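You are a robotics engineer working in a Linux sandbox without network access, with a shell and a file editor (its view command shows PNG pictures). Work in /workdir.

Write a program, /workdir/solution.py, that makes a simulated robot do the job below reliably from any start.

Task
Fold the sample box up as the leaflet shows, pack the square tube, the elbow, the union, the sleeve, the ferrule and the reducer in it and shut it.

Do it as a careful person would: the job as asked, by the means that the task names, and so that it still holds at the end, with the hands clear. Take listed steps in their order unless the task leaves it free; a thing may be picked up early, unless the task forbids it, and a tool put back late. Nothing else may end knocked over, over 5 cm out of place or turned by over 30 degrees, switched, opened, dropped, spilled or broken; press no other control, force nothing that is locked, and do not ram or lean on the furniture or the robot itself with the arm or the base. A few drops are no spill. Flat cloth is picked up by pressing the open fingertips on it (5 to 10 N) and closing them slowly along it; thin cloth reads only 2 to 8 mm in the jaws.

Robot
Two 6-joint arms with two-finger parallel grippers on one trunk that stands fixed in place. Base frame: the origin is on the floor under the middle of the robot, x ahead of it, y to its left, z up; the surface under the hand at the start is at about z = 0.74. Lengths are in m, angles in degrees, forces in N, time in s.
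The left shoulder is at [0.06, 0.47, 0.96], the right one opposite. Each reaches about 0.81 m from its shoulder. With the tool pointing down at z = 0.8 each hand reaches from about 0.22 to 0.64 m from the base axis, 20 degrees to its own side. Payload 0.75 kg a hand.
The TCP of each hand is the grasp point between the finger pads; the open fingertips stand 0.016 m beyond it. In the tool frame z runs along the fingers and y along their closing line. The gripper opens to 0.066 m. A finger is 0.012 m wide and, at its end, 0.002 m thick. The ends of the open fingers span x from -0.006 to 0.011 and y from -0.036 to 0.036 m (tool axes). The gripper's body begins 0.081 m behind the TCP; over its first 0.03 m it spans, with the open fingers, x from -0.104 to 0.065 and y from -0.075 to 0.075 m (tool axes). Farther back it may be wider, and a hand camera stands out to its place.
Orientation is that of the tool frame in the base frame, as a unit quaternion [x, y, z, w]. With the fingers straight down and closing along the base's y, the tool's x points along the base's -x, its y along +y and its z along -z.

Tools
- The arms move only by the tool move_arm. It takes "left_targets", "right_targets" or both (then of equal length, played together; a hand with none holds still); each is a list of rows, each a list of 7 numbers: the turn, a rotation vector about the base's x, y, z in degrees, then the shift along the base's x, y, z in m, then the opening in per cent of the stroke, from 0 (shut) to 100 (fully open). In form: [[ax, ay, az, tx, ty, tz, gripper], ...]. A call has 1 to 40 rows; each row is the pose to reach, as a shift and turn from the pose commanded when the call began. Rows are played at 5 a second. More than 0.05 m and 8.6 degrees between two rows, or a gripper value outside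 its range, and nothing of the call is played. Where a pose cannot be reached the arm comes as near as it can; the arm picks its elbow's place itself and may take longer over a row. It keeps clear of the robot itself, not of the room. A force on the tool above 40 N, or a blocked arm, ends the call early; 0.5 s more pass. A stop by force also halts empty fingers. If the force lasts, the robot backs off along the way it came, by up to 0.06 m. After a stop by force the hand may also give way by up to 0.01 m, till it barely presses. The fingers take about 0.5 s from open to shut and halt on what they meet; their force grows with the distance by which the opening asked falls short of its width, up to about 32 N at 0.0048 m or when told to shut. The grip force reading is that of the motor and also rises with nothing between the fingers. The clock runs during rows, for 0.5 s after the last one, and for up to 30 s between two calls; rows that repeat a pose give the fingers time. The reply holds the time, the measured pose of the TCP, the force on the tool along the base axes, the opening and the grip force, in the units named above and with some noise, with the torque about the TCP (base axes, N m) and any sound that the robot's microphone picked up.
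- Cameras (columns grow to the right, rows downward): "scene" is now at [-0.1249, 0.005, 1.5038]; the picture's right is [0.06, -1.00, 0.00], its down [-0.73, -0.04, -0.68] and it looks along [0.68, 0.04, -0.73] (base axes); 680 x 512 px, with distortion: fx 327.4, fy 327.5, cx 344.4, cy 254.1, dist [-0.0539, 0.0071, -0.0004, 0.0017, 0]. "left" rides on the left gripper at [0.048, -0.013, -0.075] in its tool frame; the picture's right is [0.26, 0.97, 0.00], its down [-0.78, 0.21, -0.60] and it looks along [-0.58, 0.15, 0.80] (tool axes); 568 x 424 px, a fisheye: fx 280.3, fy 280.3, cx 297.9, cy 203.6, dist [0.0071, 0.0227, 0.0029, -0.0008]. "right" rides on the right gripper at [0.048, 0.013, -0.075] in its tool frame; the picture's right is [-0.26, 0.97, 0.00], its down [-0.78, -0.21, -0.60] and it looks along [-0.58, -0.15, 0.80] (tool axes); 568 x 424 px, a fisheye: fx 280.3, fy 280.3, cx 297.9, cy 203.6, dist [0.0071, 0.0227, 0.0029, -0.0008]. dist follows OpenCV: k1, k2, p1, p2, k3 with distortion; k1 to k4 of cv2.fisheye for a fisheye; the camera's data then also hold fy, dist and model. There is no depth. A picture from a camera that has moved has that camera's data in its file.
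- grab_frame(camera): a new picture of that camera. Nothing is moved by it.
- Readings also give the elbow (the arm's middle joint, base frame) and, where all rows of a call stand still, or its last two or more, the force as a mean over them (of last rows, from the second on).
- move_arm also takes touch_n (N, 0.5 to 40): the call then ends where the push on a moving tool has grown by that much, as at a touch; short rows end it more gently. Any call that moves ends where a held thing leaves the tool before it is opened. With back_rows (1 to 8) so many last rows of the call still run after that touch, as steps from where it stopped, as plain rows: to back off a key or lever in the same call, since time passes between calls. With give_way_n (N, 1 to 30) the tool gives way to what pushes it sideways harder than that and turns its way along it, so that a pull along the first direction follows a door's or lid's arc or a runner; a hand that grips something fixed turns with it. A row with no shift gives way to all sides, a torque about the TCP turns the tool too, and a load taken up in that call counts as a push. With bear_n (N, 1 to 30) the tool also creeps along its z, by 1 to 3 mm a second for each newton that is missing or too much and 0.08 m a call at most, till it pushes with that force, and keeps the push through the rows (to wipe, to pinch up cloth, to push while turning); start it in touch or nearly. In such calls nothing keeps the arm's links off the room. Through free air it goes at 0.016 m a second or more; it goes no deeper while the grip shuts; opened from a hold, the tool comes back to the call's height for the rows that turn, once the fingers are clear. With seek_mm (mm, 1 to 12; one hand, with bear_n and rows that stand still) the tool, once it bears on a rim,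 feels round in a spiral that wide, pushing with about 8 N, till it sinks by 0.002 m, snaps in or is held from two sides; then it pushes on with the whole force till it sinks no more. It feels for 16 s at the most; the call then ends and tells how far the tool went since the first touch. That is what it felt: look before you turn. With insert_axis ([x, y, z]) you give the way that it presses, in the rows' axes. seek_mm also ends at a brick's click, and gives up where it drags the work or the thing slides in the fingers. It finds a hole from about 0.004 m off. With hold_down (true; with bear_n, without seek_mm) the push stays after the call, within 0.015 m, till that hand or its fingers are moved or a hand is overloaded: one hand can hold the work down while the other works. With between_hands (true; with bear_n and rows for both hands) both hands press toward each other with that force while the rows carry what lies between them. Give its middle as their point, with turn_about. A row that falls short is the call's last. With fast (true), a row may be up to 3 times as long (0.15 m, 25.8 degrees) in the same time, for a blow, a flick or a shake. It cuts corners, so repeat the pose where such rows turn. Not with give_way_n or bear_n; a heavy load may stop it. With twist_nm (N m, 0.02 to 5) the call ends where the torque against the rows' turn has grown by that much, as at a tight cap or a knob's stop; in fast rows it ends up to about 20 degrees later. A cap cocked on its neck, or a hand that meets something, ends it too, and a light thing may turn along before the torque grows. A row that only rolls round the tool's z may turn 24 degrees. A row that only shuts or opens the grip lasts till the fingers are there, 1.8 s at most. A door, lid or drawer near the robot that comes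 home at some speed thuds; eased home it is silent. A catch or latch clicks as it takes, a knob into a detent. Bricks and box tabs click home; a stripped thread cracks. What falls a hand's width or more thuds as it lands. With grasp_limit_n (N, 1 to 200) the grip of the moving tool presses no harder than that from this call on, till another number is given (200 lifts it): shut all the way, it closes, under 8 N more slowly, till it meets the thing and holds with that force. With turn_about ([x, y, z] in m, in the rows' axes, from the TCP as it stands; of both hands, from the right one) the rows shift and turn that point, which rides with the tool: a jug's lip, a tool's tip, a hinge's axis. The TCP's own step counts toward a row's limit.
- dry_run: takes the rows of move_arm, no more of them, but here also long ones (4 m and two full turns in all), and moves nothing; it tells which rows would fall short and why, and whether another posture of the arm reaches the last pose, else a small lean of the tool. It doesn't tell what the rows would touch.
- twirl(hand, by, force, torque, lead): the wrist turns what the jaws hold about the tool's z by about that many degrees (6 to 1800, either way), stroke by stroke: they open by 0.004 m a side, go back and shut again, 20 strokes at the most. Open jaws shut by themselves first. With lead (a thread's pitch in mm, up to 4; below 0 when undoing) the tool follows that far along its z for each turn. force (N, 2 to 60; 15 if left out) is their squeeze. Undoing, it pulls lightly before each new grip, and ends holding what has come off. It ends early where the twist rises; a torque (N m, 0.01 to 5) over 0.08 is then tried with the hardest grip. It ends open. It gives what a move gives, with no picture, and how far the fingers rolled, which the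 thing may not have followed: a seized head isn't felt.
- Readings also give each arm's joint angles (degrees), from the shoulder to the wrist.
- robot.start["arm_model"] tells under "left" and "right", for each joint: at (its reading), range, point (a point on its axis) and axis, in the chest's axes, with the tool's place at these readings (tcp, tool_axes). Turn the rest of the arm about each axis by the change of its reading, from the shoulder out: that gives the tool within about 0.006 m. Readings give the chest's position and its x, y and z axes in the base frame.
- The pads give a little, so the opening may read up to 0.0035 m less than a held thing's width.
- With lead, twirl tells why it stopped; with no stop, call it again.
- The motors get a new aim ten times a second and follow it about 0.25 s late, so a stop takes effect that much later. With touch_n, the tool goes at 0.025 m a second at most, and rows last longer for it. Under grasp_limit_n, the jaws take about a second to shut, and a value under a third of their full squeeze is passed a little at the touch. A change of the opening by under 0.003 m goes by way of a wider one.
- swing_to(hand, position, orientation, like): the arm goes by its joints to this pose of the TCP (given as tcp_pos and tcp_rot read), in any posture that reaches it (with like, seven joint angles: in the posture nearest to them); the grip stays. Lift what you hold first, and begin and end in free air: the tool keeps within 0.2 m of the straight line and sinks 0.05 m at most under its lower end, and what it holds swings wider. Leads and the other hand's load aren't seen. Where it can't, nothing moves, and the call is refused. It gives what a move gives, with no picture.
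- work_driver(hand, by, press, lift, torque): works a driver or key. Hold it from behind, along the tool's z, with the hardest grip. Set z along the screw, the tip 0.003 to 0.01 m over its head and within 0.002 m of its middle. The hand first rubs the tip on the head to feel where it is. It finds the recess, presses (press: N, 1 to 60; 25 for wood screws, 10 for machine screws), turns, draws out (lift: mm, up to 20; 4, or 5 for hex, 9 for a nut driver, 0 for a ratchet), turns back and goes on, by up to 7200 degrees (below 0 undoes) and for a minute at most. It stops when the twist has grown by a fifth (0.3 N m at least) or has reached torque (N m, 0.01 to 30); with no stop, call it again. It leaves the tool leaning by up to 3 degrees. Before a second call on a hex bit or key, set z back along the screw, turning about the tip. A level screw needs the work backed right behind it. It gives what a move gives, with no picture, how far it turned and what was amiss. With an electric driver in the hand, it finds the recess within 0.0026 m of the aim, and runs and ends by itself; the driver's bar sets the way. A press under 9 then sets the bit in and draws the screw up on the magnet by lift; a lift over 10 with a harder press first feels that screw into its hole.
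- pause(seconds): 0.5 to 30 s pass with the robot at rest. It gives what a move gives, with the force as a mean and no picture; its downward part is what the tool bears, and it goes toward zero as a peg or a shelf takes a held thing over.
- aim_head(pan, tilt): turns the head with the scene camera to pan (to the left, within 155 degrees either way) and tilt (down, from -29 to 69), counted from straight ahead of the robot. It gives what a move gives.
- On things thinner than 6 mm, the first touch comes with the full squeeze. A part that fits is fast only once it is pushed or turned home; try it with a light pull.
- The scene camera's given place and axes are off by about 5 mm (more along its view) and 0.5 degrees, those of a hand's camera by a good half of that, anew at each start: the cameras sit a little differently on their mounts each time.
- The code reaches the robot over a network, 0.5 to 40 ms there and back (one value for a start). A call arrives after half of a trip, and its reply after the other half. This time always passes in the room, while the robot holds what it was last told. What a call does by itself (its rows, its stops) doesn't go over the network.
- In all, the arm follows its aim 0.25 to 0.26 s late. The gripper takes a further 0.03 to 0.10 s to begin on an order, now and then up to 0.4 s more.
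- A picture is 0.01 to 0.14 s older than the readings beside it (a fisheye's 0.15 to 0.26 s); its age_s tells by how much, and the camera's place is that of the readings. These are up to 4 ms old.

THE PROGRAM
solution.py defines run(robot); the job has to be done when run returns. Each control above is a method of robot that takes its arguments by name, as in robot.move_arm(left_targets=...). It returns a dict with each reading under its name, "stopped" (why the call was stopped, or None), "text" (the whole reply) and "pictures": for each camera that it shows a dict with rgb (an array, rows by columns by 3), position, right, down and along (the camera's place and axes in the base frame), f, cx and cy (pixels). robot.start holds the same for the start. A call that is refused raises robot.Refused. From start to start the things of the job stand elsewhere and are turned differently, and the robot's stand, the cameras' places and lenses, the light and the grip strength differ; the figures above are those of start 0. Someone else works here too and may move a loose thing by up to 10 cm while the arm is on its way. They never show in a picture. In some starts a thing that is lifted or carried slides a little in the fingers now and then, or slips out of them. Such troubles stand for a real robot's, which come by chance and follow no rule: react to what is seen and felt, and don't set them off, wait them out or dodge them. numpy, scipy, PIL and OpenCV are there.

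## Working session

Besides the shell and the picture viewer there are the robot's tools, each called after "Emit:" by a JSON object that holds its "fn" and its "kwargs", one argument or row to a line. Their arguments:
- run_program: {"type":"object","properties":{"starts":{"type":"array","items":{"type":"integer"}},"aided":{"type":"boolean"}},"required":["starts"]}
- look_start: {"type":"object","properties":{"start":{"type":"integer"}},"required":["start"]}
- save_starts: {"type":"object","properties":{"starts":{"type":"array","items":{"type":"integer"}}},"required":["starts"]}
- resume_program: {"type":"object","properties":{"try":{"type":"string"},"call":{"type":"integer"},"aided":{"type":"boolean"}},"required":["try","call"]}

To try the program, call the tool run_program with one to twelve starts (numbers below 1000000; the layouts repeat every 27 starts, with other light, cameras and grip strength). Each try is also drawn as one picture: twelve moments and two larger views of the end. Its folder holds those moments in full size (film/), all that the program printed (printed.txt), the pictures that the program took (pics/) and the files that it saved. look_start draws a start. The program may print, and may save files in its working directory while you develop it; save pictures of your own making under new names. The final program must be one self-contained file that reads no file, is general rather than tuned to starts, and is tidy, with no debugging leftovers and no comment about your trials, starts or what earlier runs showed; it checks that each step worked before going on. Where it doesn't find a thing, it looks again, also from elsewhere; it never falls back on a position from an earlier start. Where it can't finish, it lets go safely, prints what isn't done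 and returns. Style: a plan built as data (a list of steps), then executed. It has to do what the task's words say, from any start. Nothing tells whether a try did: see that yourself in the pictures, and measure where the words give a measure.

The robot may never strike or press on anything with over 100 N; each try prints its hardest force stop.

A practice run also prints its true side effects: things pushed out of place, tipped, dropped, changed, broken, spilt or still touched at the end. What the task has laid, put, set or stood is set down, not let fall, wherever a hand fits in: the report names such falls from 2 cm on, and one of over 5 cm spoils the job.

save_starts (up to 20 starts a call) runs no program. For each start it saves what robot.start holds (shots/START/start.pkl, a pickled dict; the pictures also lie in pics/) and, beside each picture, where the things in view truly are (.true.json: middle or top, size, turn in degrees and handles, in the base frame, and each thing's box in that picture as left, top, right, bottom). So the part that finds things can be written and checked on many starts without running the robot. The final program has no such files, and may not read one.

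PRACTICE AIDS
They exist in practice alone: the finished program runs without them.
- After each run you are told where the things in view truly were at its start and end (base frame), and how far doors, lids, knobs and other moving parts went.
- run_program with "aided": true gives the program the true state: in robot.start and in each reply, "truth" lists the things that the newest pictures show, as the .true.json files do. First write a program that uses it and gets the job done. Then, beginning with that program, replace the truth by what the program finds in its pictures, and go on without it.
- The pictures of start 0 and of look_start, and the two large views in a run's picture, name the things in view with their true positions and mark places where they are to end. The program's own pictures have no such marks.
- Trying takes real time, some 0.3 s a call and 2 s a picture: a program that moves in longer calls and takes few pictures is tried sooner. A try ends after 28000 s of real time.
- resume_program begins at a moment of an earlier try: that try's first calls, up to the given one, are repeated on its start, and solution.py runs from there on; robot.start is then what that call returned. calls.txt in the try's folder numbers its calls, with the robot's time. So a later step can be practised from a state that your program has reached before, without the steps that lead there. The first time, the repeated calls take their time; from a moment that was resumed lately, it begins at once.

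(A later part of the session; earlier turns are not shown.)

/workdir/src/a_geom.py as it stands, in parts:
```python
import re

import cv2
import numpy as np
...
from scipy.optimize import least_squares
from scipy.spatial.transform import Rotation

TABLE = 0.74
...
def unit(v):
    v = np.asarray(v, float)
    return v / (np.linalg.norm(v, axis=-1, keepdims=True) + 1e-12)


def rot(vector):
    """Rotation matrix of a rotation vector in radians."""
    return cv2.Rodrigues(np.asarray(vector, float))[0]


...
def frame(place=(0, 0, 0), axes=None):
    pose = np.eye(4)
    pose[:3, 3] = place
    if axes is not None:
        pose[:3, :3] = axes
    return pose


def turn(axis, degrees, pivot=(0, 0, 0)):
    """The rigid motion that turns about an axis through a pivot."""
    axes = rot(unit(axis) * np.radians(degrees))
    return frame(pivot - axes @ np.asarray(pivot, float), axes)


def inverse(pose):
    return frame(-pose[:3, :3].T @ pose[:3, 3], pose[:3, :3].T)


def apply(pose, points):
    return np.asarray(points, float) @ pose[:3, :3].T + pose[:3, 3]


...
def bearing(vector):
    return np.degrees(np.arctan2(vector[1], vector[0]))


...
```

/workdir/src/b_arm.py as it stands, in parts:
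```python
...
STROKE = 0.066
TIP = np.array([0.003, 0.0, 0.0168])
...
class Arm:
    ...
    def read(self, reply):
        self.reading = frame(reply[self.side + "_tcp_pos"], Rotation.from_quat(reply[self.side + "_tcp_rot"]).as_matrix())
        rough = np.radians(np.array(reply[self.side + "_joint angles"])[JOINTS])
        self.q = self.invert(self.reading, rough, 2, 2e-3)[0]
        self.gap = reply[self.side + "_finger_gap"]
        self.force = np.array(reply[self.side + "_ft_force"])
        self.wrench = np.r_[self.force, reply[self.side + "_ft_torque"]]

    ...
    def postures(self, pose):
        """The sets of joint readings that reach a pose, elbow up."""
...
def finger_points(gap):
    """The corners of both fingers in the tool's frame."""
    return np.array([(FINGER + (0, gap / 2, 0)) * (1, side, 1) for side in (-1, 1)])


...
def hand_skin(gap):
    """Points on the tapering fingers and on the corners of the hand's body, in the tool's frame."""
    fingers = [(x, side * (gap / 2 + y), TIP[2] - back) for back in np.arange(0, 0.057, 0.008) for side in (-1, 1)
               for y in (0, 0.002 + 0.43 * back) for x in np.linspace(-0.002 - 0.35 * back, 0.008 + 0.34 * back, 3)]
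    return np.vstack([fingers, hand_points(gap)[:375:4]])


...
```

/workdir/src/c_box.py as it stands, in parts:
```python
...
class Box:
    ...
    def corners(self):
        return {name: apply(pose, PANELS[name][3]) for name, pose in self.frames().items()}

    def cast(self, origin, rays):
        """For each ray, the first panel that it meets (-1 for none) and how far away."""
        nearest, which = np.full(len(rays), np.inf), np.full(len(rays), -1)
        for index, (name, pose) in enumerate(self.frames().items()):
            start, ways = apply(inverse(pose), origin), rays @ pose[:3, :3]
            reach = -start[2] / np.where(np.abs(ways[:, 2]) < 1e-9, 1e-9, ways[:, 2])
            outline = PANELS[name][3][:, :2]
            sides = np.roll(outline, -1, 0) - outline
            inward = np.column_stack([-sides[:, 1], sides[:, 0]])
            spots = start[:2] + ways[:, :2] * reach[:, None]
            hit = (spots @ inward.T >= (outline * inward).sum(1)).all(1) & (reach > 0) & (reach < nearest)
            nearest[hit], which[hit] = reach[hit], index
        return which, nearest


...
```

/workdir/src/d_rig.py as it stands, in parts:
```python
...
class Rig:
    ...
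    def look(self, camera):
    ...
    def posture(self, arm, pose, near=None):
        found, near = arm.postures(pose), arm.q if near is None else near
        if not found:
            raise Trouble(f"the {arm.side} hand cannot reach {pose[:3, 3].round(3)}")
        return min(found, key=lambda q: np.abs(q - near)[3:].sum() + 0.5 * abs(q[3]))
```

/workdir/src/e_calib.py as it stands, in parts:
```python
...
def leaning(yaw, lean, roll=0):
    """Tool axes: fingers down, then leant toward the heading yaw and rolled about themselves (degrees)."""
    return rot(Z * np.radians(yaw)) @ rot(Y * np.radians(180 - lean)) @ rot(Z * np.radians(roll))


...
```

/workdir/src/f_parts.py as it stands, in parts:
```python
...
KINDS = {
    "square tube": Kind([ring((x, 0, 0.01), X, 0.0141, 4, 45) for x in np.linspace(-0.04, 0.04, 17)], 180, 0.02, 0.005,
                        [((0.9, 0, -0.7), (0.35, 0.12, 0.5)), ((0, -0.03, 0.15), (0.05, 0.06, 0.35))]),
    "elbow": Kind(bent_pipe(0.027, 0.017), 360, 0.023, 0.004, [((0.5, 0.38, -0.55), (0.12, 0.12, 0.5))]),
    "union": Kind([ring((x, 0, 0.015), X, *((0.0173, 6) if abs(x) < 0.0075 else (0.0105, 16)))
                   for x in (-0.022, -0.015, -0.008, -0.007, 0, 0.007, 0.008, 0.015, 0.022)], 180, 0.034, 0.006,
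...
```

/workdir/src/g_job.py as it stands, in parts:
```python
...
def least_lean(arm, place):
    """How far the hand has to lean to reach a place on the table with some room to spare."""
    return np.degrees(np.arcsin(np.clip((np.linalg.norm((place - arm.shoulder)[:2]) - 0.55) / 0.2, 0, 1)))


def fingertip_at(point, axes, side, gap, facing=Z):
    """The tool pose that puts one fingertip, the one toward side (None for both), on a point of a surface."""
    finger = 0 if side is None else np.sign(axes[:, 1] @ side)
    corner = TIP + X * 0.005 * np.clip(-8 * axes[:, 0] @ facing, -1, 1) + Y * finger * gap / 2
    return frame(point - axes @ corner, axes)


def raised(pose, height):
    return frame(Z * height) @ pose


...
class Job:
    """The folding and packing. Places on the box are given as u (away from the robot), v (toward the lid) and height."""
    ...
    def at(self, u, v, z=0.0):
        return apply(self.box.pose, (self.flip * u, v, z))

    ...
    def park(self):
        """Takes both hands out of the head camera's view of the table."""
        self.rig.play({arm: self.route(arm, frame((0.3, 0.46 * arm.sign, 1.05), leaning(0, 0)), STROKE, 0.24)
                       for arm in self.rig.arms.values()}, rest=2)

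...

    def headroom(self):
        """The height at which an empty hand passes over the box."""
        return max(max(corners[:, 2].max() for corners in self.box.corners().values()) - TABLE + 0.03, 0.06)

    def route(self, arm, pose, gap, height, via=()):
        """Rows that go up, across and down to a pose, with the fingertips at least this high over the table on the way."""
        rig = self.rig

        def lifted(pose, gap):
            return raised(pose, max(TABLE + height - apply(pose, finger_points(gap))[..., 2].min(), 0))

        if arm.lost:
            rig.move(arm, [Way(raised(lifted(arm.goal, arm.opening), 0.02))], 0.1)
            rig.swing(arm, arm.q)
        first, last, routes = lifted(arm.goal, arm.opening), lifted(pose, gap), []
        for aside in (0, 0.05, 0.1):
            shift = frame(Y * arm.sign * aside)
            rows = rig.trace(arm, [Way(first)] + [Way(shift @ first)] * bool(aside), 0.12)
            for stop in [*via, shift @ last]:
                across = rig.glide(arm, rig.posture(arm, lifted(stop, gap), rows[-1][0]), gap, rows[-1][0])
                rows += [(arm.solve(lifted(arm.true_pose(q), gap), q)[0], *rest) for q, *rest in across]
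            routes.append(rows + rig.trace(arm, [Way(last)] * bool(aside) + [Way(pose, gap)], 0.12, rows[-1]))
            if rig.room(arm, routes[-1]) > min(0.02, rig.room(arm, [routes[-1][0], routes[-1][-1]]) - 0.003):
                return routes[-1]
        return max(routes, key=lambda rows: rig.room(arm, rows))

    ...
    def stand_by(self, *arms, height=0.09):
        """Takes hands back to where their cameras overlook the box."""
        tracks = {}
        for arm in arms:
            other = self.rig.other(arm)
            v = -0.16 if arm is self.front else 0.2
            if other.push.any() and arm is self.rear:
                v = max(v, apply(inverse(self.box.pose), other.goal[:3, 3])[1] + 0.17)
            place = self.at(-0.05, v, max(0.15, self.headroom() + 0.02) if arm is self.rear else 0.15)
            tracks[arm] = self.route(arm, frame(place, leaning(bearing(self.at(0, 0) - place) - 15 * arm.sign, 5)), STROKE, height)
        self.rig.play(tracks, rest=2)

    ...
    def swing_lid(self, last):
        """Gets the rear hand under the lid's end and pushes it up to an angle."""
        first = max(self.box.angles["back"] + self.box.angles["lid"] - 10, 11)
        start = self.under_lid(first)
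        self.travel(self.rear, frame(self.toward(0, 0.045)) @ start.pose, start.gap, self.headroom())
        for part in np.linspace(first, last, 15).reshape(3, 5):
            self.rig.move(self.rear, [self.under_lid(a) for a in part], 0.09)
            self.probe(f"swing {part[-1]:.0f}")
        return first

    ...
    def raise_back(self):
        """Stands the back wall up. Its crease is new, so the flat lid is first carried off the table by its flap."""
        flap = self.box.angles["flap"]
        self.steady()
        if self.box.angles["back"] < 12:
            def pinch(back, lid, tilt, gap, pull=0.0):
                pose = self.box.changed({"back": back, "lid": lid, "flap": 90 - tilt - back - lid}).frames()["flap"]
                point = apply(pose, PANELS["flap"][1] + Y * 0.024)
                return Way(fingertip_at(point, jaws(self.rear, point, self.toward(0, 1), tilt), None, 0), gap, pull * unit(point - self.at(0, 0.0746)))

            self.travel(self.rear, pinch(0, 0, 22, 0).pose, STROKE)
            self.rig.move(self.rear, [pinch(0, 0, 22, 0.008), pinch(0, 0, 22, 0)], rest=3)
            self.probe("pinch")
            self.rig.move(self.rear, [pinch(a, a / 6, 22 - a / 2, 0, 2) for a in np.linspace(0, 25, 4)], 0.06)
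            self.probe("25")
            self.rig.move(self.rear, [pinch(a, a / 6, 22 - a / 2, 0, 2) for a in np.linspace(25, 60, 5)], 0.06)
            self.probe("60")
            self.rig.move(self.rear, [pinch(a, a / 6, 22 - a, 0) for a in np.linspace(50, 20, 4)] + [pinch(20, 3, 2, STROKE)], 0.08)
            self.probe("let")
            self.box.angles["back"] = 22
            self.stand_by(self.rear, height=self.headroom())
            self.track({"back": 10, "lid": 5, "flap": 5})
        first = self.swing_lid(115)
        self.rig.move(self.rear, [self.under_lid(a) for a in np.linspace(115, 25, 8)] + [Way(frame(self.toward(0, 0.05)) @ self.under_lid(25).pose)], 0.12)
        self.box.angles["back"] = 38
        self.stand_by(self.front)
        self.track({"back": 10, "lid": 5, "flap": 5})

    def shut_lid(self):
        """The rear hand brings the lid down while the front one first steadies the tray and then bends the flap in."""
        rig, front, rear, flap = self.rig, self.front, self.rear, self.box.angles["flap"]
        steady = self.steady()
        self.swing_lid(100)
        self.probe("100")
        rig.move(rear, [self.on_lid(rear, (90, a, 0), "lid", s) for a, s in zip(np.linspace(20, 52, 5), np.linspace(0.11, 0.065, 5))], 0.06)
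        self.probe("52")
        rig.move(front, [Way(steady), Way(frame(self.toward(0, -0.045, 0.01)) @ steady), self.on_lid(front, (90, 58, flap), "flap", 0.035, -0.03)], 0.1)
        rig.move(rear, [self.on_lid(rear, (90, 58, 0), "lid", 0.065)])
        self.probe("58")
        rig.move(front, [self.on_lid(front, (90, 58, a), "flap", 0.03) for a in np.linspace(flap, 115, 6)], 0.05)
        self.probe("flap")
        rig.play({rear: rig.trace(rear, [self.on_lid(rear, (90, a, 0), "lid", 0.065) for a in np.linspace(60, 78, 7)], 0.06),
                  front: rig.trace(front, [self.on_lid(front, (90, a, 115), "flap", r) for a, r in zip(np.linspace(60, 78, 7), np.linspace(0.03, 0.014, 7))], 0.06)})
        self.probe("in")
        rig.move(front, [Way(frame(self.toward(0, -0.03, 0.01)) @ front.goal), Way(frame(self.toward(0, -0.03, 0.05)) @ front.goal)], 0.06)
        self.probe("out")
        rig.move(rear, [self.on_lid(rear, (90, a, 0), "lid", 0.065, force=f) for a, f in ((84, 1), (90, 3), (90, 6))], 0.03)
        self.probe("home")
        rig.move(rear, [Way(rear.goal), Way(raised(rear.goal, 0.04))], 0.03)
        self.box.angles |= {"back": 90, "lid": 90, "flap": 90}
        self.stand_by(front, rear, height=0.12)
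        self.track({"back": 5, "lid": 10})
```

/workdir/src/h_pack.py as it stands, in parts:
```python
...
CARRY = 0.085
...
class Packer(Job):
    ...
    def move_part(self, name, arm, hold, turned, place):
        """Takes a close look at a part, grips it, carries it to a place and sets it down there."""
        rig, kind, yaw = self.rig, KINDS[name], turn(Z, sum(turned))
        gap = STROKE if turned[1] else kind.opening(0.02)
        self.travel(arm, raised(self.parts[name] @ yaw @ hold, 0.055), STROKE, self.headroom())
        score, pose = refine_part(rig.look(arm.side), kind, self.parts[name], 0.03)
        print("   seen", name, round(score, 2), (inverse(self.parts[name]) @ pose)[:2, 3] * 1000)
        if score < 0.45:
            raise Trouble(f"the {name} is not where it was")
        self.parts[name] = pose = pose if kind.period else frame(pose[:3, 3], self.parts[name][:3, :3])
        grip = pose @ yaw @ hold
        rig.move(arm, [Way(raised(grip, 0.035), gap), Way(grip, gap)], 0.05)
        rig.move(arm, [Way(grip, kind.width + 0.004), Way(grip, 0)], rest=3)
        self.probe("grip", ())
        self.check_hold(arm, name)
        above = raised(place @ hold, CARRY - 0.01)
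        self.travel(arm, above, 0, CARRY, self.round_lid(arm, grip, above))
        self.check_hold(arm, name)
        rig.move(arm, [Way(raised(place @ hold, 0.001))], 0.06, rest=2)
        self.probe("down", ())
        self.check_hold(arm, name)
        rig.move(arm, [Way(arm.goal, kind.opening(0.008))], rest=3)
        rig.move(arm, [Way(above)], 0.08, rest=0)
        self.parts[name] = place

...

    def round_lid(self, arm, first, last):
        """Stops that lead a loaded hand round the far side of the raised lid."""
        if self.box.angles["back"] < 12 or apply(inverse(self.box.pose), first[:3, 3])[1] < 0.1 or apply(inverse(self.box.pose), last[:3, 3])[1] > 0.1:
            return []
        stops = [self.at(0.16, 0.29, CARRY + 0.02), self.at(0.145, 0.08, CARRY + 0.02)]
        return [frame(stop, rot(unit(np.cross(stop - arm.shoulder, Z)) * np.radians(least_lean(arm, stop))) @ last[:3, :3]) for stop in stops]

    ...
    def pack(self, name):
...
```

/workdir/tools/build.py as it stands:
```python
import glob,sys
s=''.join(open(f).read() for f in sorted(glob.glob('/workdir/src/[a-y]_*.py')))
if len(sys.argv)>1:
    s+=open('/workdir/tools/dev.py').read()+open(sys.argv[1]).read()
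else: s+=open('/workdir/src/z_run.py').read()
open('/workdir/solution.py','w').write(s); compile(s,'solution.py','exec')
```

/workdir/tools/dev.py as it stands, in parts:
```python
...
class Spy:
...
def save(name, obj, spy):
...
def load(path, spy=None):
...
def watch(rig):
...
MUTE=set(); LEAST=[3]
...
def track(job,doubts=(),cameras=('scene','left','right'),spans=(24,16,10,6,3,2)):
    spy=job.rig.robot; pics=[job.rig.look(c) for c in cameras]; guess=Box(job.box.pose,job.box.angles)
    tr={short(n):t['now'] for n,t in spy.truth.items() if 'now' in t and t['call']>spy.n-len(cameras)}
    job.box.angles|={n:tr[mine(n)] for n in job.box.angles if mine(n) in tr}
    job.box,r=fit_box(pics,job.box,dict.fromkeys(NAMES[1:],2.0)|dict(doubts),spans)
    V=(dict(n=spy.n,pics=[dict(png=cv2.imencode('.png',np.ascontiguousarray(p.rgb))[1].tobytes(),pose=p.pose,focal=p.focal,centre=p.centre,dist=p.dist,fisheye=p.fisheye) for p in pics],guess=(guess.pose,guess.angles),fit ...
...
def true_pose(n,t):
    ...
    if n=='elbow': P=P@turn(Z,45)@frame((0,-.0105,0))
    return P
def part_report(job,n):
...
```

Emit:
{"fn": "resume_program", "kwargs": {
  "try": "050_start12",
  "call": 342,
  "aided": true
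}}

```text
start 12: the program ran to its end; ended at 721 s after 111 calls; force stops 0; side effects: none; picture: runs/054_start12/film.png
truly, at the start (base frame, m): sample box middle [0.409, 0.037, 0.741], turned -180.0 degrees; square tube middle [0.642, 0.426, 0.75], turned 44.0 degrees; sample box inside top [0.409, 0.036, 0.742], turned -180.0 degrees; elbow middle [0.422, 0.386, 0.752], turned -74.0 degrees; union middle [0.674, 0.343, 0.755], turned -92.0 degrees; sleeve middle [0.631, -0.371, 0.75], turned 3.0 degrees; ferrule middle [0.408, -0.326, 0.751], turned -142.0 degrees; reducer middle [0.309, -0.344, 0.755], turned -159.0 degrees; sample box inner wall middle [0.408, 0.198, 0.741], turned to -0.0 degrees (shut 90.0, open 0.0); sample box wall top middle [0.408, 0.169, 0.741], turned to -0.0 degrees (shut 90.0, open 0.0); sample box front wall middle [0.408, 0.139, 0.741], turned to -0.0 degrees (shut 90.0, open 0.0); sample box right lid wing middle [0.292, -0.167, 0.741], turned to 0.0 degrees (shut 90.0, open 0.0); sample box right front ear middle [0.281, 0.138, 0.741], turned to -0.0 degrees (shut 90.0, open 0.0); sample box right back ear middle [0.282, -0.064, 0.741], turned to 0.0 degrees (shut 90.0, open 0.0); sample box lid middle [0.41, -0.162, 0.741], turned to 0.0 degrees (shut 90.0, open 0.0); sample box back wall middle [0.41, -0.064, 0.741], turned to -0.0 degrees (shut 90.0, open 0.0)
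truly, at the end (base frame, m): sample box middle [0.367, 0.002, 0.741], turned 179.0 degrees; sample box inside top [0.367, 0.001, 0.742], turned 179.0 degrees; elbow middle [0.422, 0.386, 0.752], turned -74.0 degrees; sleeve middle [0.631, -0.371, 0.75], turned 3.0 degrees; reducer middle [0.348, -0.509, 0.755], turned -180.0 degrees; sample box lid flap middle [0.364, -0.229, 0.88], turned to 55.2 degrees (shut 90.0, open 0.0); sample box lid middle [0.365, -0.174, 0.813], turned to 6.5 degrees (shut 90.0, open 0.0); sample box wall top middle [0.368, 0.075, 0.795], turned to 94.2 degrees (shut 90.0, open 0.0); sample box front wall middle [0.368, 0.077, 0.768], turned to 89.5 degrees (shut 90.0, open 0.0); sample box inner wall middle [0.368, 0.072, 0.768], turned to 85.0 degrees (shut 90.0, open 0.0); sample box left lid wing middle [0.462, -0.166, 0.832], turned to 91.1 degrees (shut 90.0, open 0.0); sample box right lid wing middle [0.268, -0.163, 0.832], turned to 91.2 degrees (shut 90.0, open 0.0); sample box right side middle [0.266, 0.004, 0.768], turned to 89.6 degrees (shut 90.0, open 0.0); sample box back wall middle [0.366, -0.095, 0.755], turned to 31.7 degrees (shut 90.0, open 0.0); sample box left side middle [0.468, 0.001, 0.768], turned to 89.6 degrees (shut 90.0, open 0.0); sample box left back ear middle [0.439, -0.071, 0.768], turned to 90.0 degrees (shut 90.0, open 0.0)
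truly, parts that move: sample box inner wall turns from 90 (shut) to 0 (open) degrees: -0 at the start, -0 to 90.1 on the way, 85 at the end; sample box wall top turns from 90 (shut) to 0 (open) degrees: -0 at the start, -0 to 94.2 on the way, 94.2 at the end; sample box front wall turns from 90 (shut) to 0 (open) degrees: -0 at the start, -0 to 90.4 on the way, 89.5 at the end; sample box right lid wing turns from 90 (shut) to 0 (open) degrees: 0 at the start, 0 to 91.4 on the way, 91.2 at the end; sample box right front ear turns from 90 (shut) to 0 (open) degrees: -0 at the start, -0 to 89.6 on the way, 89.6 at the end; sample box right back ear turns from 90 (shut) to 0 (open) degrees: 0 at the start, 0 to 90.5 on the way, 90.2 at the end; sample box lid turns from 90 (shut) to 0 (open) degrees: 0 at the start, -0.9 to 23.7 on the way, 6.5 at the end; sample box back wall turns from 90 (shut) to 0 (open) degrees: -0 at the start, -0.1 to 31.7 on the way, 31.7 at the end
348 track 0.87: box 387 57 179.1 / 388 55 179 t0 | 
   seen ferrule 0.94 [0.2 1.7]
   seen reducer 0.99 [-0.2  0.5]
370 track 0.92: box 411 98 179.3 / 413 96 179 t0 | 
lift 4.5 43.4 False
   ! 382 right ['hands 0.008'] ['fold_over', 'lift_edge', 'move']
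lift 4.5 44.5 True
   ! 390 right ['hands 0.011'] ['fold_flap', 'fold_over', 'move']
   ! 391 right ['hands 0.011'] ['fold_flap', 'fold_over', 'move']
395 track 0.86: box 409 103 179.6 / 411 102 179 t0 | flap 54/55
399 track 0.88: box 406 109 179.3 / 408 108 179 t0 | flap 52/55
405 track 0.85: box 382 34 179.2 / 385 32 179 t0 | flap 55/55
411 track 0.84: box 368 -1 179.9 / 370 -2 179 t0 | flap 55/55
== saved w4 after call 412 t=670.3
419 ~pinch 369 -2 179.0 t2 flap 68 r d[-1, -1, -1] F[-5, 2, 2] g1
423 ~25 369 -3 180.0 t4 lid 10 flap 53 r d[1, -5, 1] F[1, -2, -8] g1
427 ~60 369 -2 -180.0 t1 lid 13 flap 29 r d[2, -3, 2] F[-10, -13, -2] g1
431 ~let 368 -1 180.0 t0 flap 56 r d[-1, -1, -2] F[0, 1, 3] g66
435 track 0.82: box 367 -0 -179.9 / 368 -1 180 t0 | back 18 flap 55/56
440 ~swing 41 368 -1 180.0 t0 lid 4 flap 56 r d[0, -1, 0] F[0, -1, -7] g40
444 ~swing 78 368 -1 180.0 t1 lid 9 flap 55 r d[0, -1, -1] F[-7, -7, 2] g40
448 ~swing 115 368 -1 180.0 t0 lid 24 flap 55 r d[0, -2, -1] F[-8, -9, 2] g40
453 track 0.88: box 366 3 179.8 / 367 2 179 t0 | back 30/32 lid 9/6 flap 53/55
== saved w5 after call 453 t=720.6
```

```bash
cd /workdir && cat > exp/e10.py <<'EOF'
def run(robot):
    spy=Spy(robot); job=load('/workdir/runs/054_start12/w5.pkl',spy); watch(job.rig); MUTE.update({'Rbe','Lbe','Rside','Lside','Rfe','Lfe','front','top','inner','Rwing','Lwing'})
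    job.park(); job.track()
    if job.box.angles['back']<20: return
    p=Job.probe; Job.probe=lambda *a:0
    for n in KINDS:
        job.pack(n); job.rig.look('left'); job.rig.look('right'); part_report(job,n)
    job.park(); job.track()
    for n in KINDS: part_report(job,n)
    Job.probe=p; save('p',job,spy)
    job.shut_lid()
EOF
python3 tools/build.py exp/e10.py
```

```text
(no output)
```

Emit:
{"fn": "resume_program", "kwargs": {
  "try": "054_start12",
  "call": 453,
  "aided": true
}}

```text
start 12: the program crashed; ended at 730 s after 6 calls; force stops 0; side effects: none; picture: runs/055_start12/film.png
truly, at the start (base frame, m): sample box middle [0.409, 0.037, 0.741], turned -180.0 degrees; square tube middle [0.642, 0.426, 0.75], turned 44.0 degrees; sample box inside top [0.409, 0.036, 0.742], turned -180.0 degrees; elbow middle [0.422, 0.386, 0.752], turned -74.0 degrees; union middle [0.674, 0.343, 0.755], turned -92.0 degrees; sleeve middle [0.631, -0.371, 0.75], turned 3.0 degrees; ferrule middle [0.408, -0.326, 0.751], turned -142.0 degrees; reducer middle [0.309, -0.344, 0.755], turned -159.0 degrees; sample box inner wall middle [0.408, 0.198, 0.741], turned to -0.0 degrees (shut 90.0, open 0.0); sample box wall top middle [0.408, 0.169, 0.741], turned to -0.0 degrees (shut 90.0, open 0.0); sample box front wall middle [0.408, 0.139, 0.741], turned to -0.0 degrees (shut 90.0, open 0.0); sample box right lid wing middle [0.292, -0.167, 0.741], turned to 0.0 degrees (shut 90.0, open 0.0); sample box right front ear middle [0.281, 0.138, 0.741], turned to -0.0 degrees (shut 90.0, open 0.0); sample box right back ear middle [0.282, -0.064, 0.741], turned to 0.0 degrees (shut 90.0, open 0.0); sample box lid middle [0.41, -0.162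, 0.741], turned to 0.0 degrees (shut 90.0, open 0.0); sample box back wall middle [0.41, -0.064, 0.741], turned to -0.0 degrees (shut 90.0, open 0.0)
truly, at the end (base frame, m): sample box middle [0.367, 0.001, 0.741], turned 179.0 degrees; square tube middle [0.642, 0.426, 0.75], turned 44.0 degrees; sample box inside top [0.367, 0.0, 0.742], turned 179.0 degrees; elbow middle [0.422, 0.386, 0.752], turned -74.0 degrees; union middle [0.674, 0.343, 0.755], turned -92.0 degrees; sleeve middle [0.631, -0.371, 0.75], turned 3.0 degrees; ferrule middle [0.41, -0.432, 0.751], turned -151.0 degrees; reducer middle [0.348, -0.509, 0.755], turned -180.0 degrees; sample box lid flap middle [0.365, -0.23, 0.879], turned to 55.3 degrees (shut 90.0, open 0.0); sample box right lid wing middle [0.269, -0.165, 0.832], turned to 91.2 degrees (shut 90.0, open 0.0); sample box lid middle [0.366, -0.175, 0.813], turned to 6.4 degrees (shut 90.0, open 0.0); sample box left lid wing middle [0.463, -0.166, 0.832], turned to 91.1 degrees (shut 90.0, open 0.0)
truly, parts that move: sample box inner wall turns from 90 (shut) to 0 (open) degrees: -0 at the start, -0 to 90.1 on the way, 85 at the end; sample box wall top turns from 90 (shut) to 0 (open) degrees: -0 at the start, -0 to 94.3 on the way, 94.3 at the end; sample box front wall turns from 90 (shut) to 0 (open) degrees: -0 at the start, -0 to 90.3 on the way, 89.5 at the end; sample box right lid wing turns from 90 (shut) to 0 (open) degrees: 0 at the start, 0 to 91.4 on the way, 91.2 at the end; sample box right front ear turns from 90 (shut) to 0 (open) degrees: -0 at the start, -0 to 90.6 on the way, 89.6 at the end; sample box right back ear turns from 90 (shut) to 0 (open) degrees: 0 at the start, 0 to 90.5 on the way,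 90.2 at the end; sample box lid turns from 90 (shut) to 0 (open) degrees: 0 at the start, -0.8 to 23.5 on the way, 6.4 at the end; sample box back wall turns from 90 (shut) to 0 (open) degrees: -0 at the start, -0.1 to 31.5 on the way, 31.5 at the end
459 track 0.88: box 368 3 179.9 / 367 1 179 t0 | back 31 lid 7/6 flap 54/55
Traceback (most recent call last):
  File "solution.py", line 1605, in run
    job.pack(n); job.rig.look('left'); job.rig.look('right'); part_report(job,n)
    ~~~~~~~~^^^
  File "solution.py", line 1479, in pack
    self.move_part(name, *move)
    ~~~~~~~~~~~~~~^^^^^^^^^^^^^
  File "solution.py", line 1420, in move_part
    self.travel(arm, raised(self.parts[name] @ yaw @ hold, 0.055), STROKE, self.headroom())
    ~~~~~~~~~~~^^^^^^^^^^^^^^^^^^^^^^^^^^^^^^^^^^^^^^^^^^^^^^^^^^^^^^^^^^^^^^^^^^^^^^^^^^^^
  File "solution.py", line 1059, in travel
    if not other.push.any() and rig.room(arm, [(rig.posture(arm, raised(pose, up)), gap, 0) for up in (0, 0.05, height)]) < 0.04:
                                                ~~~~~~~~~~~^^^^^^^^^^^^^^^^^^^^^^^
  File "solution.py", line 691, in posture
    raise Trouble(f"the {arm.side} hand cannot reach {pose[:3, 3].round(3)}")
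<run_path>.Trouble: the left hand cannot reach [0.6 0.4 1. ]
```

```bash
cd /workdir && python3 - <<'EOF'
s=open('src/g_job.py').read()
a=s.index('    def headroom'); b=s.index('    def route(')
s=s[:a]+'''    def lifted(self, arm, pose, gap, height):
        """A tool pose raised till the hand is this high over the table and clear of the box, and leant if it is too far then."""
        hand, tops = apply(pose, hand_skin(gap)), self.box.surface() if self.box else np.zeros((1, 3))
        over = tops[:, 2] + 0.018 - hand[:, 2:] - 2 * np.maximum(cdist(hand[:, :2], tops[:, :2]) - 0.015, 0)
        pose = raised(pose, max(over.max(), TABLE + height - hand[:, 2].min(), 0))
        for _ in range(20):
            if np.linalg.norm(pose[:3, 3] - 0.2 * pose[:3, 2] - arm.shoulder) > 0.585:
                pose = turn(np.cross(pose[:3, 3] - arm.shoulder, Z), 2, pose[:3, 3]) @ pose
        return pose

'''+s[b:]
s=s.replace('''            return raised(pose, max(TABLE + height - apply(pose, finger_points(gap))[..., 2].min(), 0))
''','''            return self.lifted(arm, pose, gap, height)
''')
s=s.replace('''[(rig.posture(arm, raised(pose, up)), gap, 0) for up in (0, 0.05, height)]) < 0.04:''','''[(rig.posture(arm, at), gap, 0) for at in (pose, self.lifted(arm, pose, gap, height))]) < 0.04:''')
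s=s.replace('''            place = self.at(-0.05, v, max(0.15, self.headroom() + 0.02) if arm is self.rear else 0.15)
            tracks[arm] = self.route(arm, frame(place, leaning(bearing(self.at(0, 0) - place) - 15 * arm.sign, 5)), STROKE, height)''','''            place = self.at(-0.05, v, 0.15)
            pose = frame(place, leaning(bearing(self.at(0, 0) - place) - 15 * arm.sign, 5))
            tracks[arm] = self.route(arm, self.lifted(arm, pose, STROKE, height), STROKE, height)''')
s=s.replace("start.gap, self.headroom())","start.gap)").replace("self.stand_by(self.rear, height=self.headroom())","self.stand_by(self.rear)").replace("self.stand_by(front, rear, height=0.12)","self.stand_by(front, rear)")
open('src/g_job.py','w').write(s)
s=open('src/h_pack.py').read()
s=s.replace("STROKE, self.headroom())","STROKE, 0.06)").replace("[self.at(0.16, 0.29, CARRY + 0.02), self.at(0.145, 0.08, CARRY + 0.02)]","[self.at(0.19, 0.3, CARRY), self.at(0.18, 0.1, CARRY)]")
s=s.replace('''        return [frame(stop, rot(unit(np.cross(stop - arm.shoulder, Z)) * np.radians(least_lean(arm, stop))) @ last[:3, :3]) for stop in stops]''','''        return [frame(stop, last[:3, :3]) for stop in stops]''').replace("def round_lid(self, arm, first, last)","def round_lid(self, first, last)").replace("self.round_lid(arm, grip, above)","self.round_lid(grip, above)")
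open('src/h_pack.py','w').write(s)
s=open('src/c_box.py').read()
s=s.replace('''    def cast(self''','''    def surface(self):
        """Points all over those panels that stand off the table."""
        shares = np.linspace(0, 1, 7)[:, None]
        points = np.vstack([first + shares * (second - first) for corners in self.corners().values()
                            for first, second in combinations(corners[::1 + len(corners) // 7], 2)])
        return points[points[:, 2] >= min(TABLE + 0.01, points[:, 2].max())]

    def cast(self''')
open('src/c_box.py','w').write(s)
s=open('src/a_geom.py').read()
s=s.replace("import re\n","import re\nfrom itertools import combinations\n").replace("from scipy.spatial.transform","from scipy.spatial.distance import cdist\nfrom scipy.spatial.transform")
open('src/a_geom.py','w').write(s)
EOF
cat > /tmp/h1.py <<'EOF'
exec(open('/workdir/tools/lib.py').read())
exec(open('/workdir/tools/dev.py').read())
import time
job=load('/workdir/runs/054_start12/w5.pkl'); rig=job.rig; arm=job.rear
g=fingertip_at(np.array([.41,-.43,TABLE+.01]),leaning(0,0),None,0); arm.q=arm.postures(g)[0]; arm.goal=g; arm.opening=0
ab=fingertip_at(job.at(-.046,.033,.075),leaning(90,0),None,0); t=time.time()
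rows=job.route(arm,ab,0,CARRY,job.round_lid(g,ab)); print(time.time()-t,len(job.box.surface()))
print([(*(apply(inverse(job.box.pose),apply(arm.true_pose(q),TIP))*(-1000,1000,1000)).round().astype(int).tolist(),round(np.degrees(np.arccos(-arm.true_pose(q)[2,2])))) for q,_,_ in rows])
EOF
python3 /tmp/h1.py
```

```text
1.0313034057617188 565
[(45, 433, 28, 0), (45, 433, 47, 0), (45, 433, 65, 0), (45, 433, 84, 0), (45, 453, 84, 0), (45, 473, 84, 0), (45, 493, 84, 0), (45, 513, 84, 0), (45, 533, 84, 0), (68, 518, 86, 0), (89, 501, 87, 0), (108, 482, 88, 0), (126, 460, 88, 0), (142, 437, 89, 0), (156, 413, 88, 0), (168, 387, 88, 0), (178, 360, 87, 0), (185, 332, 86, 0), (190, 303, 84, 0), (195, 275, 84, 1), (198, 247, 84, 3), (199, 218, 85, 4), (198, 189, 85, 6), (195, 159, 85, 7), (190, 130, 85, 9), (182, 101, 85, 10), (157, 95, 86, 9), (130, 92, 87, 8), (102, 92, 88, 6), (74, 94, 88, 5), (44, 100, 88, 4), (14, 108, 87, 3), (-16, 119, 86, 1), (-46, 133, 84, 0), (-46, 113, 84, 0), (-46, 93, 84, 0), (-46, 73, 84, 0), (-46, 53, 84, 0), (-46, 33, 84, 0), (-46, 33, 75, 0)]
```

```bash
cd /workdir && python3 tools/build.py exp/e10.py
```

```text
(no output)
```

Emit:
{"fn": "resume_program", "kwargs": {
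  "try": "054_start12",
  "call": 453,
  "aided": true
}}

```text
start 12: the program ran to its end; ended at 947 s after 132 calls; force stops 0; side effects: none; picture: runs/056_start12/film.png
truly, at the start (base frame, m): sample box middle [0.409, 0.037, 0.741], turned -180.0 degrees; square tube middle [0.642, 0.426, 0.75], turned 44.0 degrees; sample box inside top [0.409, 0.036, 0.742], turned -180.0 degrees; elbow middle [0.422, 0.386, 0.752], turned -74.0 degrees; union middle [0.674, 0.343, 0.755], turned -92.0 degrees; sleeve middle [0.631, -0.371, 0.75], turned 3.0 degrees; ferrule middle [0.408, -0.326, 0.751], turned -142.0 degrees; reducer middle [0.309, -0.344, 0.755], turned -159.0 degrees; sample box inner wall middle [0.408, 0.198, 0.741], turned to -0.0 degrees (shut 90.0, open 0.0); sample box wall top middle [0.408, 0.169, 0.741], turned to -0.0 degrees (shut 90.0, open 0.0); sample box front wall middle [0.408, 0.139, 0.741], turned to -0.0 degrees (shut 90.0, open 0.0); sample box right lid wing middle [0.292, -0.167, 0.741], turned to 0.0 degrees (shut 90.0, open 0.0); sample box right front ear middle [0.281, 0.138, 0.741], turned to -0.0 degrees (shut 90.0, open 0.0); sample box right back ear middle [0.282, -0.064, 0.741], turned to 0.0 degrees (shut 90.0, open 0.0); sample box lid middle [0.41, -0.162, 0.741], turned to 0.0 degrees (shut 90.0, open 0.0); sample box back wall middle [0.41, -0.064, 0.741], turned to -0.0 degrees (shut 90.0, open 0.0)
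truly, at the end (base frame, m): sample box middle [0.373, 0.006, 0.741], turned 179.0 degrees; square tube middle [0.327, 0.028, 0.752], turned 41.0 degrees; sample box inside top [0.373, 0.005, 0.742], turned 179.0 degrees; elbow middle [0.377, 0.027, 0.754], turned 7.0 degrees; union middle [0.428, 0.021, 0.757], turned 179.0 degrees; sleeve middle [0.382, -0.02, 0.752], turned 94.0 degrees; ferrule middle [0.43, -0.027, 0.753], turned 119.0 degrees; reducer middle [0.328, -0.025, 0.757], turned -75.0 degrees; sample box lid middle [0.371, -0.111, 0.851], turned to 38.2 degrees (shut 90.0, open 0.0); sample box right lid wing middle [0.274, -0.089, 0.857], turned to 90.9 degrees (shut 90.0, open 0.0); sample box lid flap middle [0.371, -0.099, 0.937], turned to 55.8 degrees (shut 90.0, open 0.0); sample box wall top middle [0.374, 0.078, 0.795], turned to 96.8 degrees (shut 90.0, open 0.0); sample box front wall middle [0.374, 0.081, 0.768], turned to 89.5 degrees (shut 90.0, open 0.0); sample box inner wall middle [0.374, 0.075, 0.768], turned to 82.4 degrees (shut 90.0, open 0.0); sample box back wall middle [0.371, -0.087, 0.761], turned to 47.2 degrees (shut 90.0, open 0.0); sample box right back ear middle [0.299, -0.066, 0.768], turned to 89.3 degrees (shut 90.0, open 0.0)
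truly, parts that move: sample box inner wall turns from 90 (shut) to 0 (open) degrees: -0 at the start, -0 to 85 on the way, 82.4 at the end; sample box wall top turns from 90 (shut) to 0 (open) degrees: -0 at the start, -0 to 96.8 on the way, 96.8 at the end; sample box front wall turns from 90 (shut) to 0 (open) degrees: -0 at the start, -0 to 89.6 on the way, 89.5 at the end; sample box right lid wing turns from 90 (shut) to 0 (open) degrees: 0 at the start, 0 to 91.2 on the way, 90.9 at the end; sample box right front ear turns from 90 (shut) to 0 (open) degrees: -0 at the start, -0 to 89.6 on the way, 89.6 at the end; sample box right back ear turns from 90 (shut) to 0 (open) degrees: 0 at the start, 0 to 90.2 on the way, 89.3 at the end; sample box lid turns from 90 (shut) to 0 (open) degrees: 0 at the start, 0 to 70.5 on the way, 38.2 at the end; sample box back wall turns from 90 (shut) to 0 (open) degrees: -0 at the start, -0 to 90.6 on the way, 47.2 at the end
1 lid 7/6 flap 54/55
   seen square tube 0.56 [-0.1  8.5]
    square tube planned [ 47. -20.] 42 true-planned [ 1.4 -0. ] 0 z 0.752 tilt 0 age 0
   seen elbow 1.21 [-5.8  2.3]
    elbow planned [-10. -15.] 51 true-planned [ 2.7 -2.4] 1 z 0.754 tilt 7 age 0
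   seen union 1.54 [-5.  -5.4]
   seen union 1.39 [ 0.  -2.4]
    union planned [-58. -19.] 0 true-planned [-1.6 -0.9] 179 z 0.757 tilt 0 age 0
   seen sleeve 1.14 [0.5 2.4]
    sleeve planned [-10.  28.] 94 true-planned [-0.5  0. ]  z 0.752 tilt 0 age 0
   seen ferrule 0.83 [ 2.  -3.2]
    ferrule planned [-58.  30.] -90 true-planned [-0.5 -3.9]  z 0.753 tilt 0 age 0
   seen reducer 1.38 [-0.8  0.8]
    reducer planned [46. 33.] 90 true-planned [ 0.5 -0. ]  z 0.757 tilt 0 age 0
537 track 0.87: box 368 3 179.9 / 368 1 179 t0 | back 31 lid 7/6 flap 54/55
    square tube planned [ 48. -20.] 42 true-planned [ 1.4 -0. ] 0 z 0.752 tilt 0 age 0
    elbow planned [ -9. -15.] 51 true-planned [ 2.7 -2.4] 1 z 0.754 tilt 7 age 0
    union planned [-57. -19.] 0 true-planned [-1.6 -0.9] 179 z 0.757 tilt 0 age 0
    sleeve planned [-9. 28.] 94 true-planned [-0.5  0. ]  z 0.752 tilt 0 age 0
    ferrule planned [-57.  30.] -90 true-planned [-0.5 -3.9]  z 0.753 tilt 0 age 0
    reducer planned [47. 33.] 90 true-planned [ 0.5 -0. ]  z 0.757 tilt 0 age 0
== saved p after call 537 t=906.8
544 ~swing 49 367 2 179.0 t0 flap 55 lid 7 l d[-2, -1, 0] F[-2, 1, 10] g60 r d[0, -1, 0] F[0, -1, -6] g40
548 ~swing 74 367 2 179.0 t0 flap 55 lid 10 l d[-2, -1, 0] F[-2, 2, 10] g60 r d[0, -1, -1] F[-9, -6, 1] g40
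552 ~swing 100 367 2 179.0 t0 flap 55 lid 14 l d[-2, -1, 0] F[-2, 0, 10] g60 r d[0, -2, -1] F[-8, -8, 0] g40
555 ~100 367 2 179.0 t0 flap 55 lid 14 l d[-2, -1, 0] F[-2, 0, 10] g60 r d[0, -2, -1] F[-8, -8, 0] g40
559 ~52 367 2 179.0 t0 flap 55 lid 51 back 90 l d[-2, -1, 0] F[-1, 2, 10] g60 r d[1, 1, 1] F[-5, -8, 5] g40
564 ~58 368 10 179.0 t0 flap 55 lid 53 back 90 l d[0, 0, 0] F[4, -2, -5] g40 r d[1, 0, 1] F[-6, -8, 5] g40
568 ~flap 369 -1 179.0 t0 flap 99 lid 67 back 85 l d[1, 1, 0] F[-6, 8, 6] g40 r d[1, 1, 0] F[-5, -7, 4] g40
572 ~in 370 0 180.0 t0 flap 97 lid 70 back 91 l d[3, 2, 3] F[2, 2, 7] g40 r d[1, 2, 10] F[-11, -17, 16] g40
576 ~out 371 2 179.0 t0 flap 97 lid 70 back 91 l d[0, 1, 0] F[-2, 1, -8] g40 r d[2, 3, 10] F[-8, -10, 12] g40
580 ~home 373 6 179.0 t0 flap 96 lid 70 back 91 l d[0, 1, 1] F[1, -1, -7] g40 r d[5, 6, 23] F[3, -4, 30] g41
585 track 0.89: box 372 7 179.5 / 373 6 179 t0 | back 46/47 lid 40/38 flap 56/56
```

```bash
cd /workdir && ls runs/056_start12/pics/*.png | tail -21 | tr '\n' ' '; python3 - <<'EOF'
import glob
from PIL import Image
fs=sorted(glob.glob('/workdir/runs/056_start12/pics/*.png'))[-15:-3]
W=Image.new('RGB',(3*500,4*375))
for i,f in enumerate(fs):
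    im=Image.open(f).convert('RGB')
    im=im.crop((230,130,470,310)) if 'scene' in f else im.rotate(180)
    W.paste(im.resize((500,375),Image.LANCZOS),((i%3)*500,(i//3)*375))
W.crop((0,0,1500,1125)).save('/tmp/m.png')
EOF
```

```text
runs/056_start12/pics/624_scene.png runs/056_start12/pics/625_left.png runs/056_start12/pics/626_right.png runs/056_start12/pics/629_scene.png runs/056_start12/pics/630_left.png runs/056_start12/pics/631_right.png runs/056_start12/pics/633_scene.png runs/056_start12/pics/634_left.png runs/056_start12/pics/635_right.png runs/056_start12/pics/637_scene.png runs/056_start12/pics/638_left.png runs/056_start12/pics/639_right.png runs/056_start12/pics/641_scene.png runs/056_start12/pics/642_left.png runs/056_start12/pics/643_right.png runs/056_start12/pics/645_scene.png runs/056_start12/pics/646_left.png runs/056_start12/pics/647_right.png runs/056_start12/pics/650_scene.png runs/056_start12/pics/651_left.png runs/056_start12/pics/652_right.png 
```

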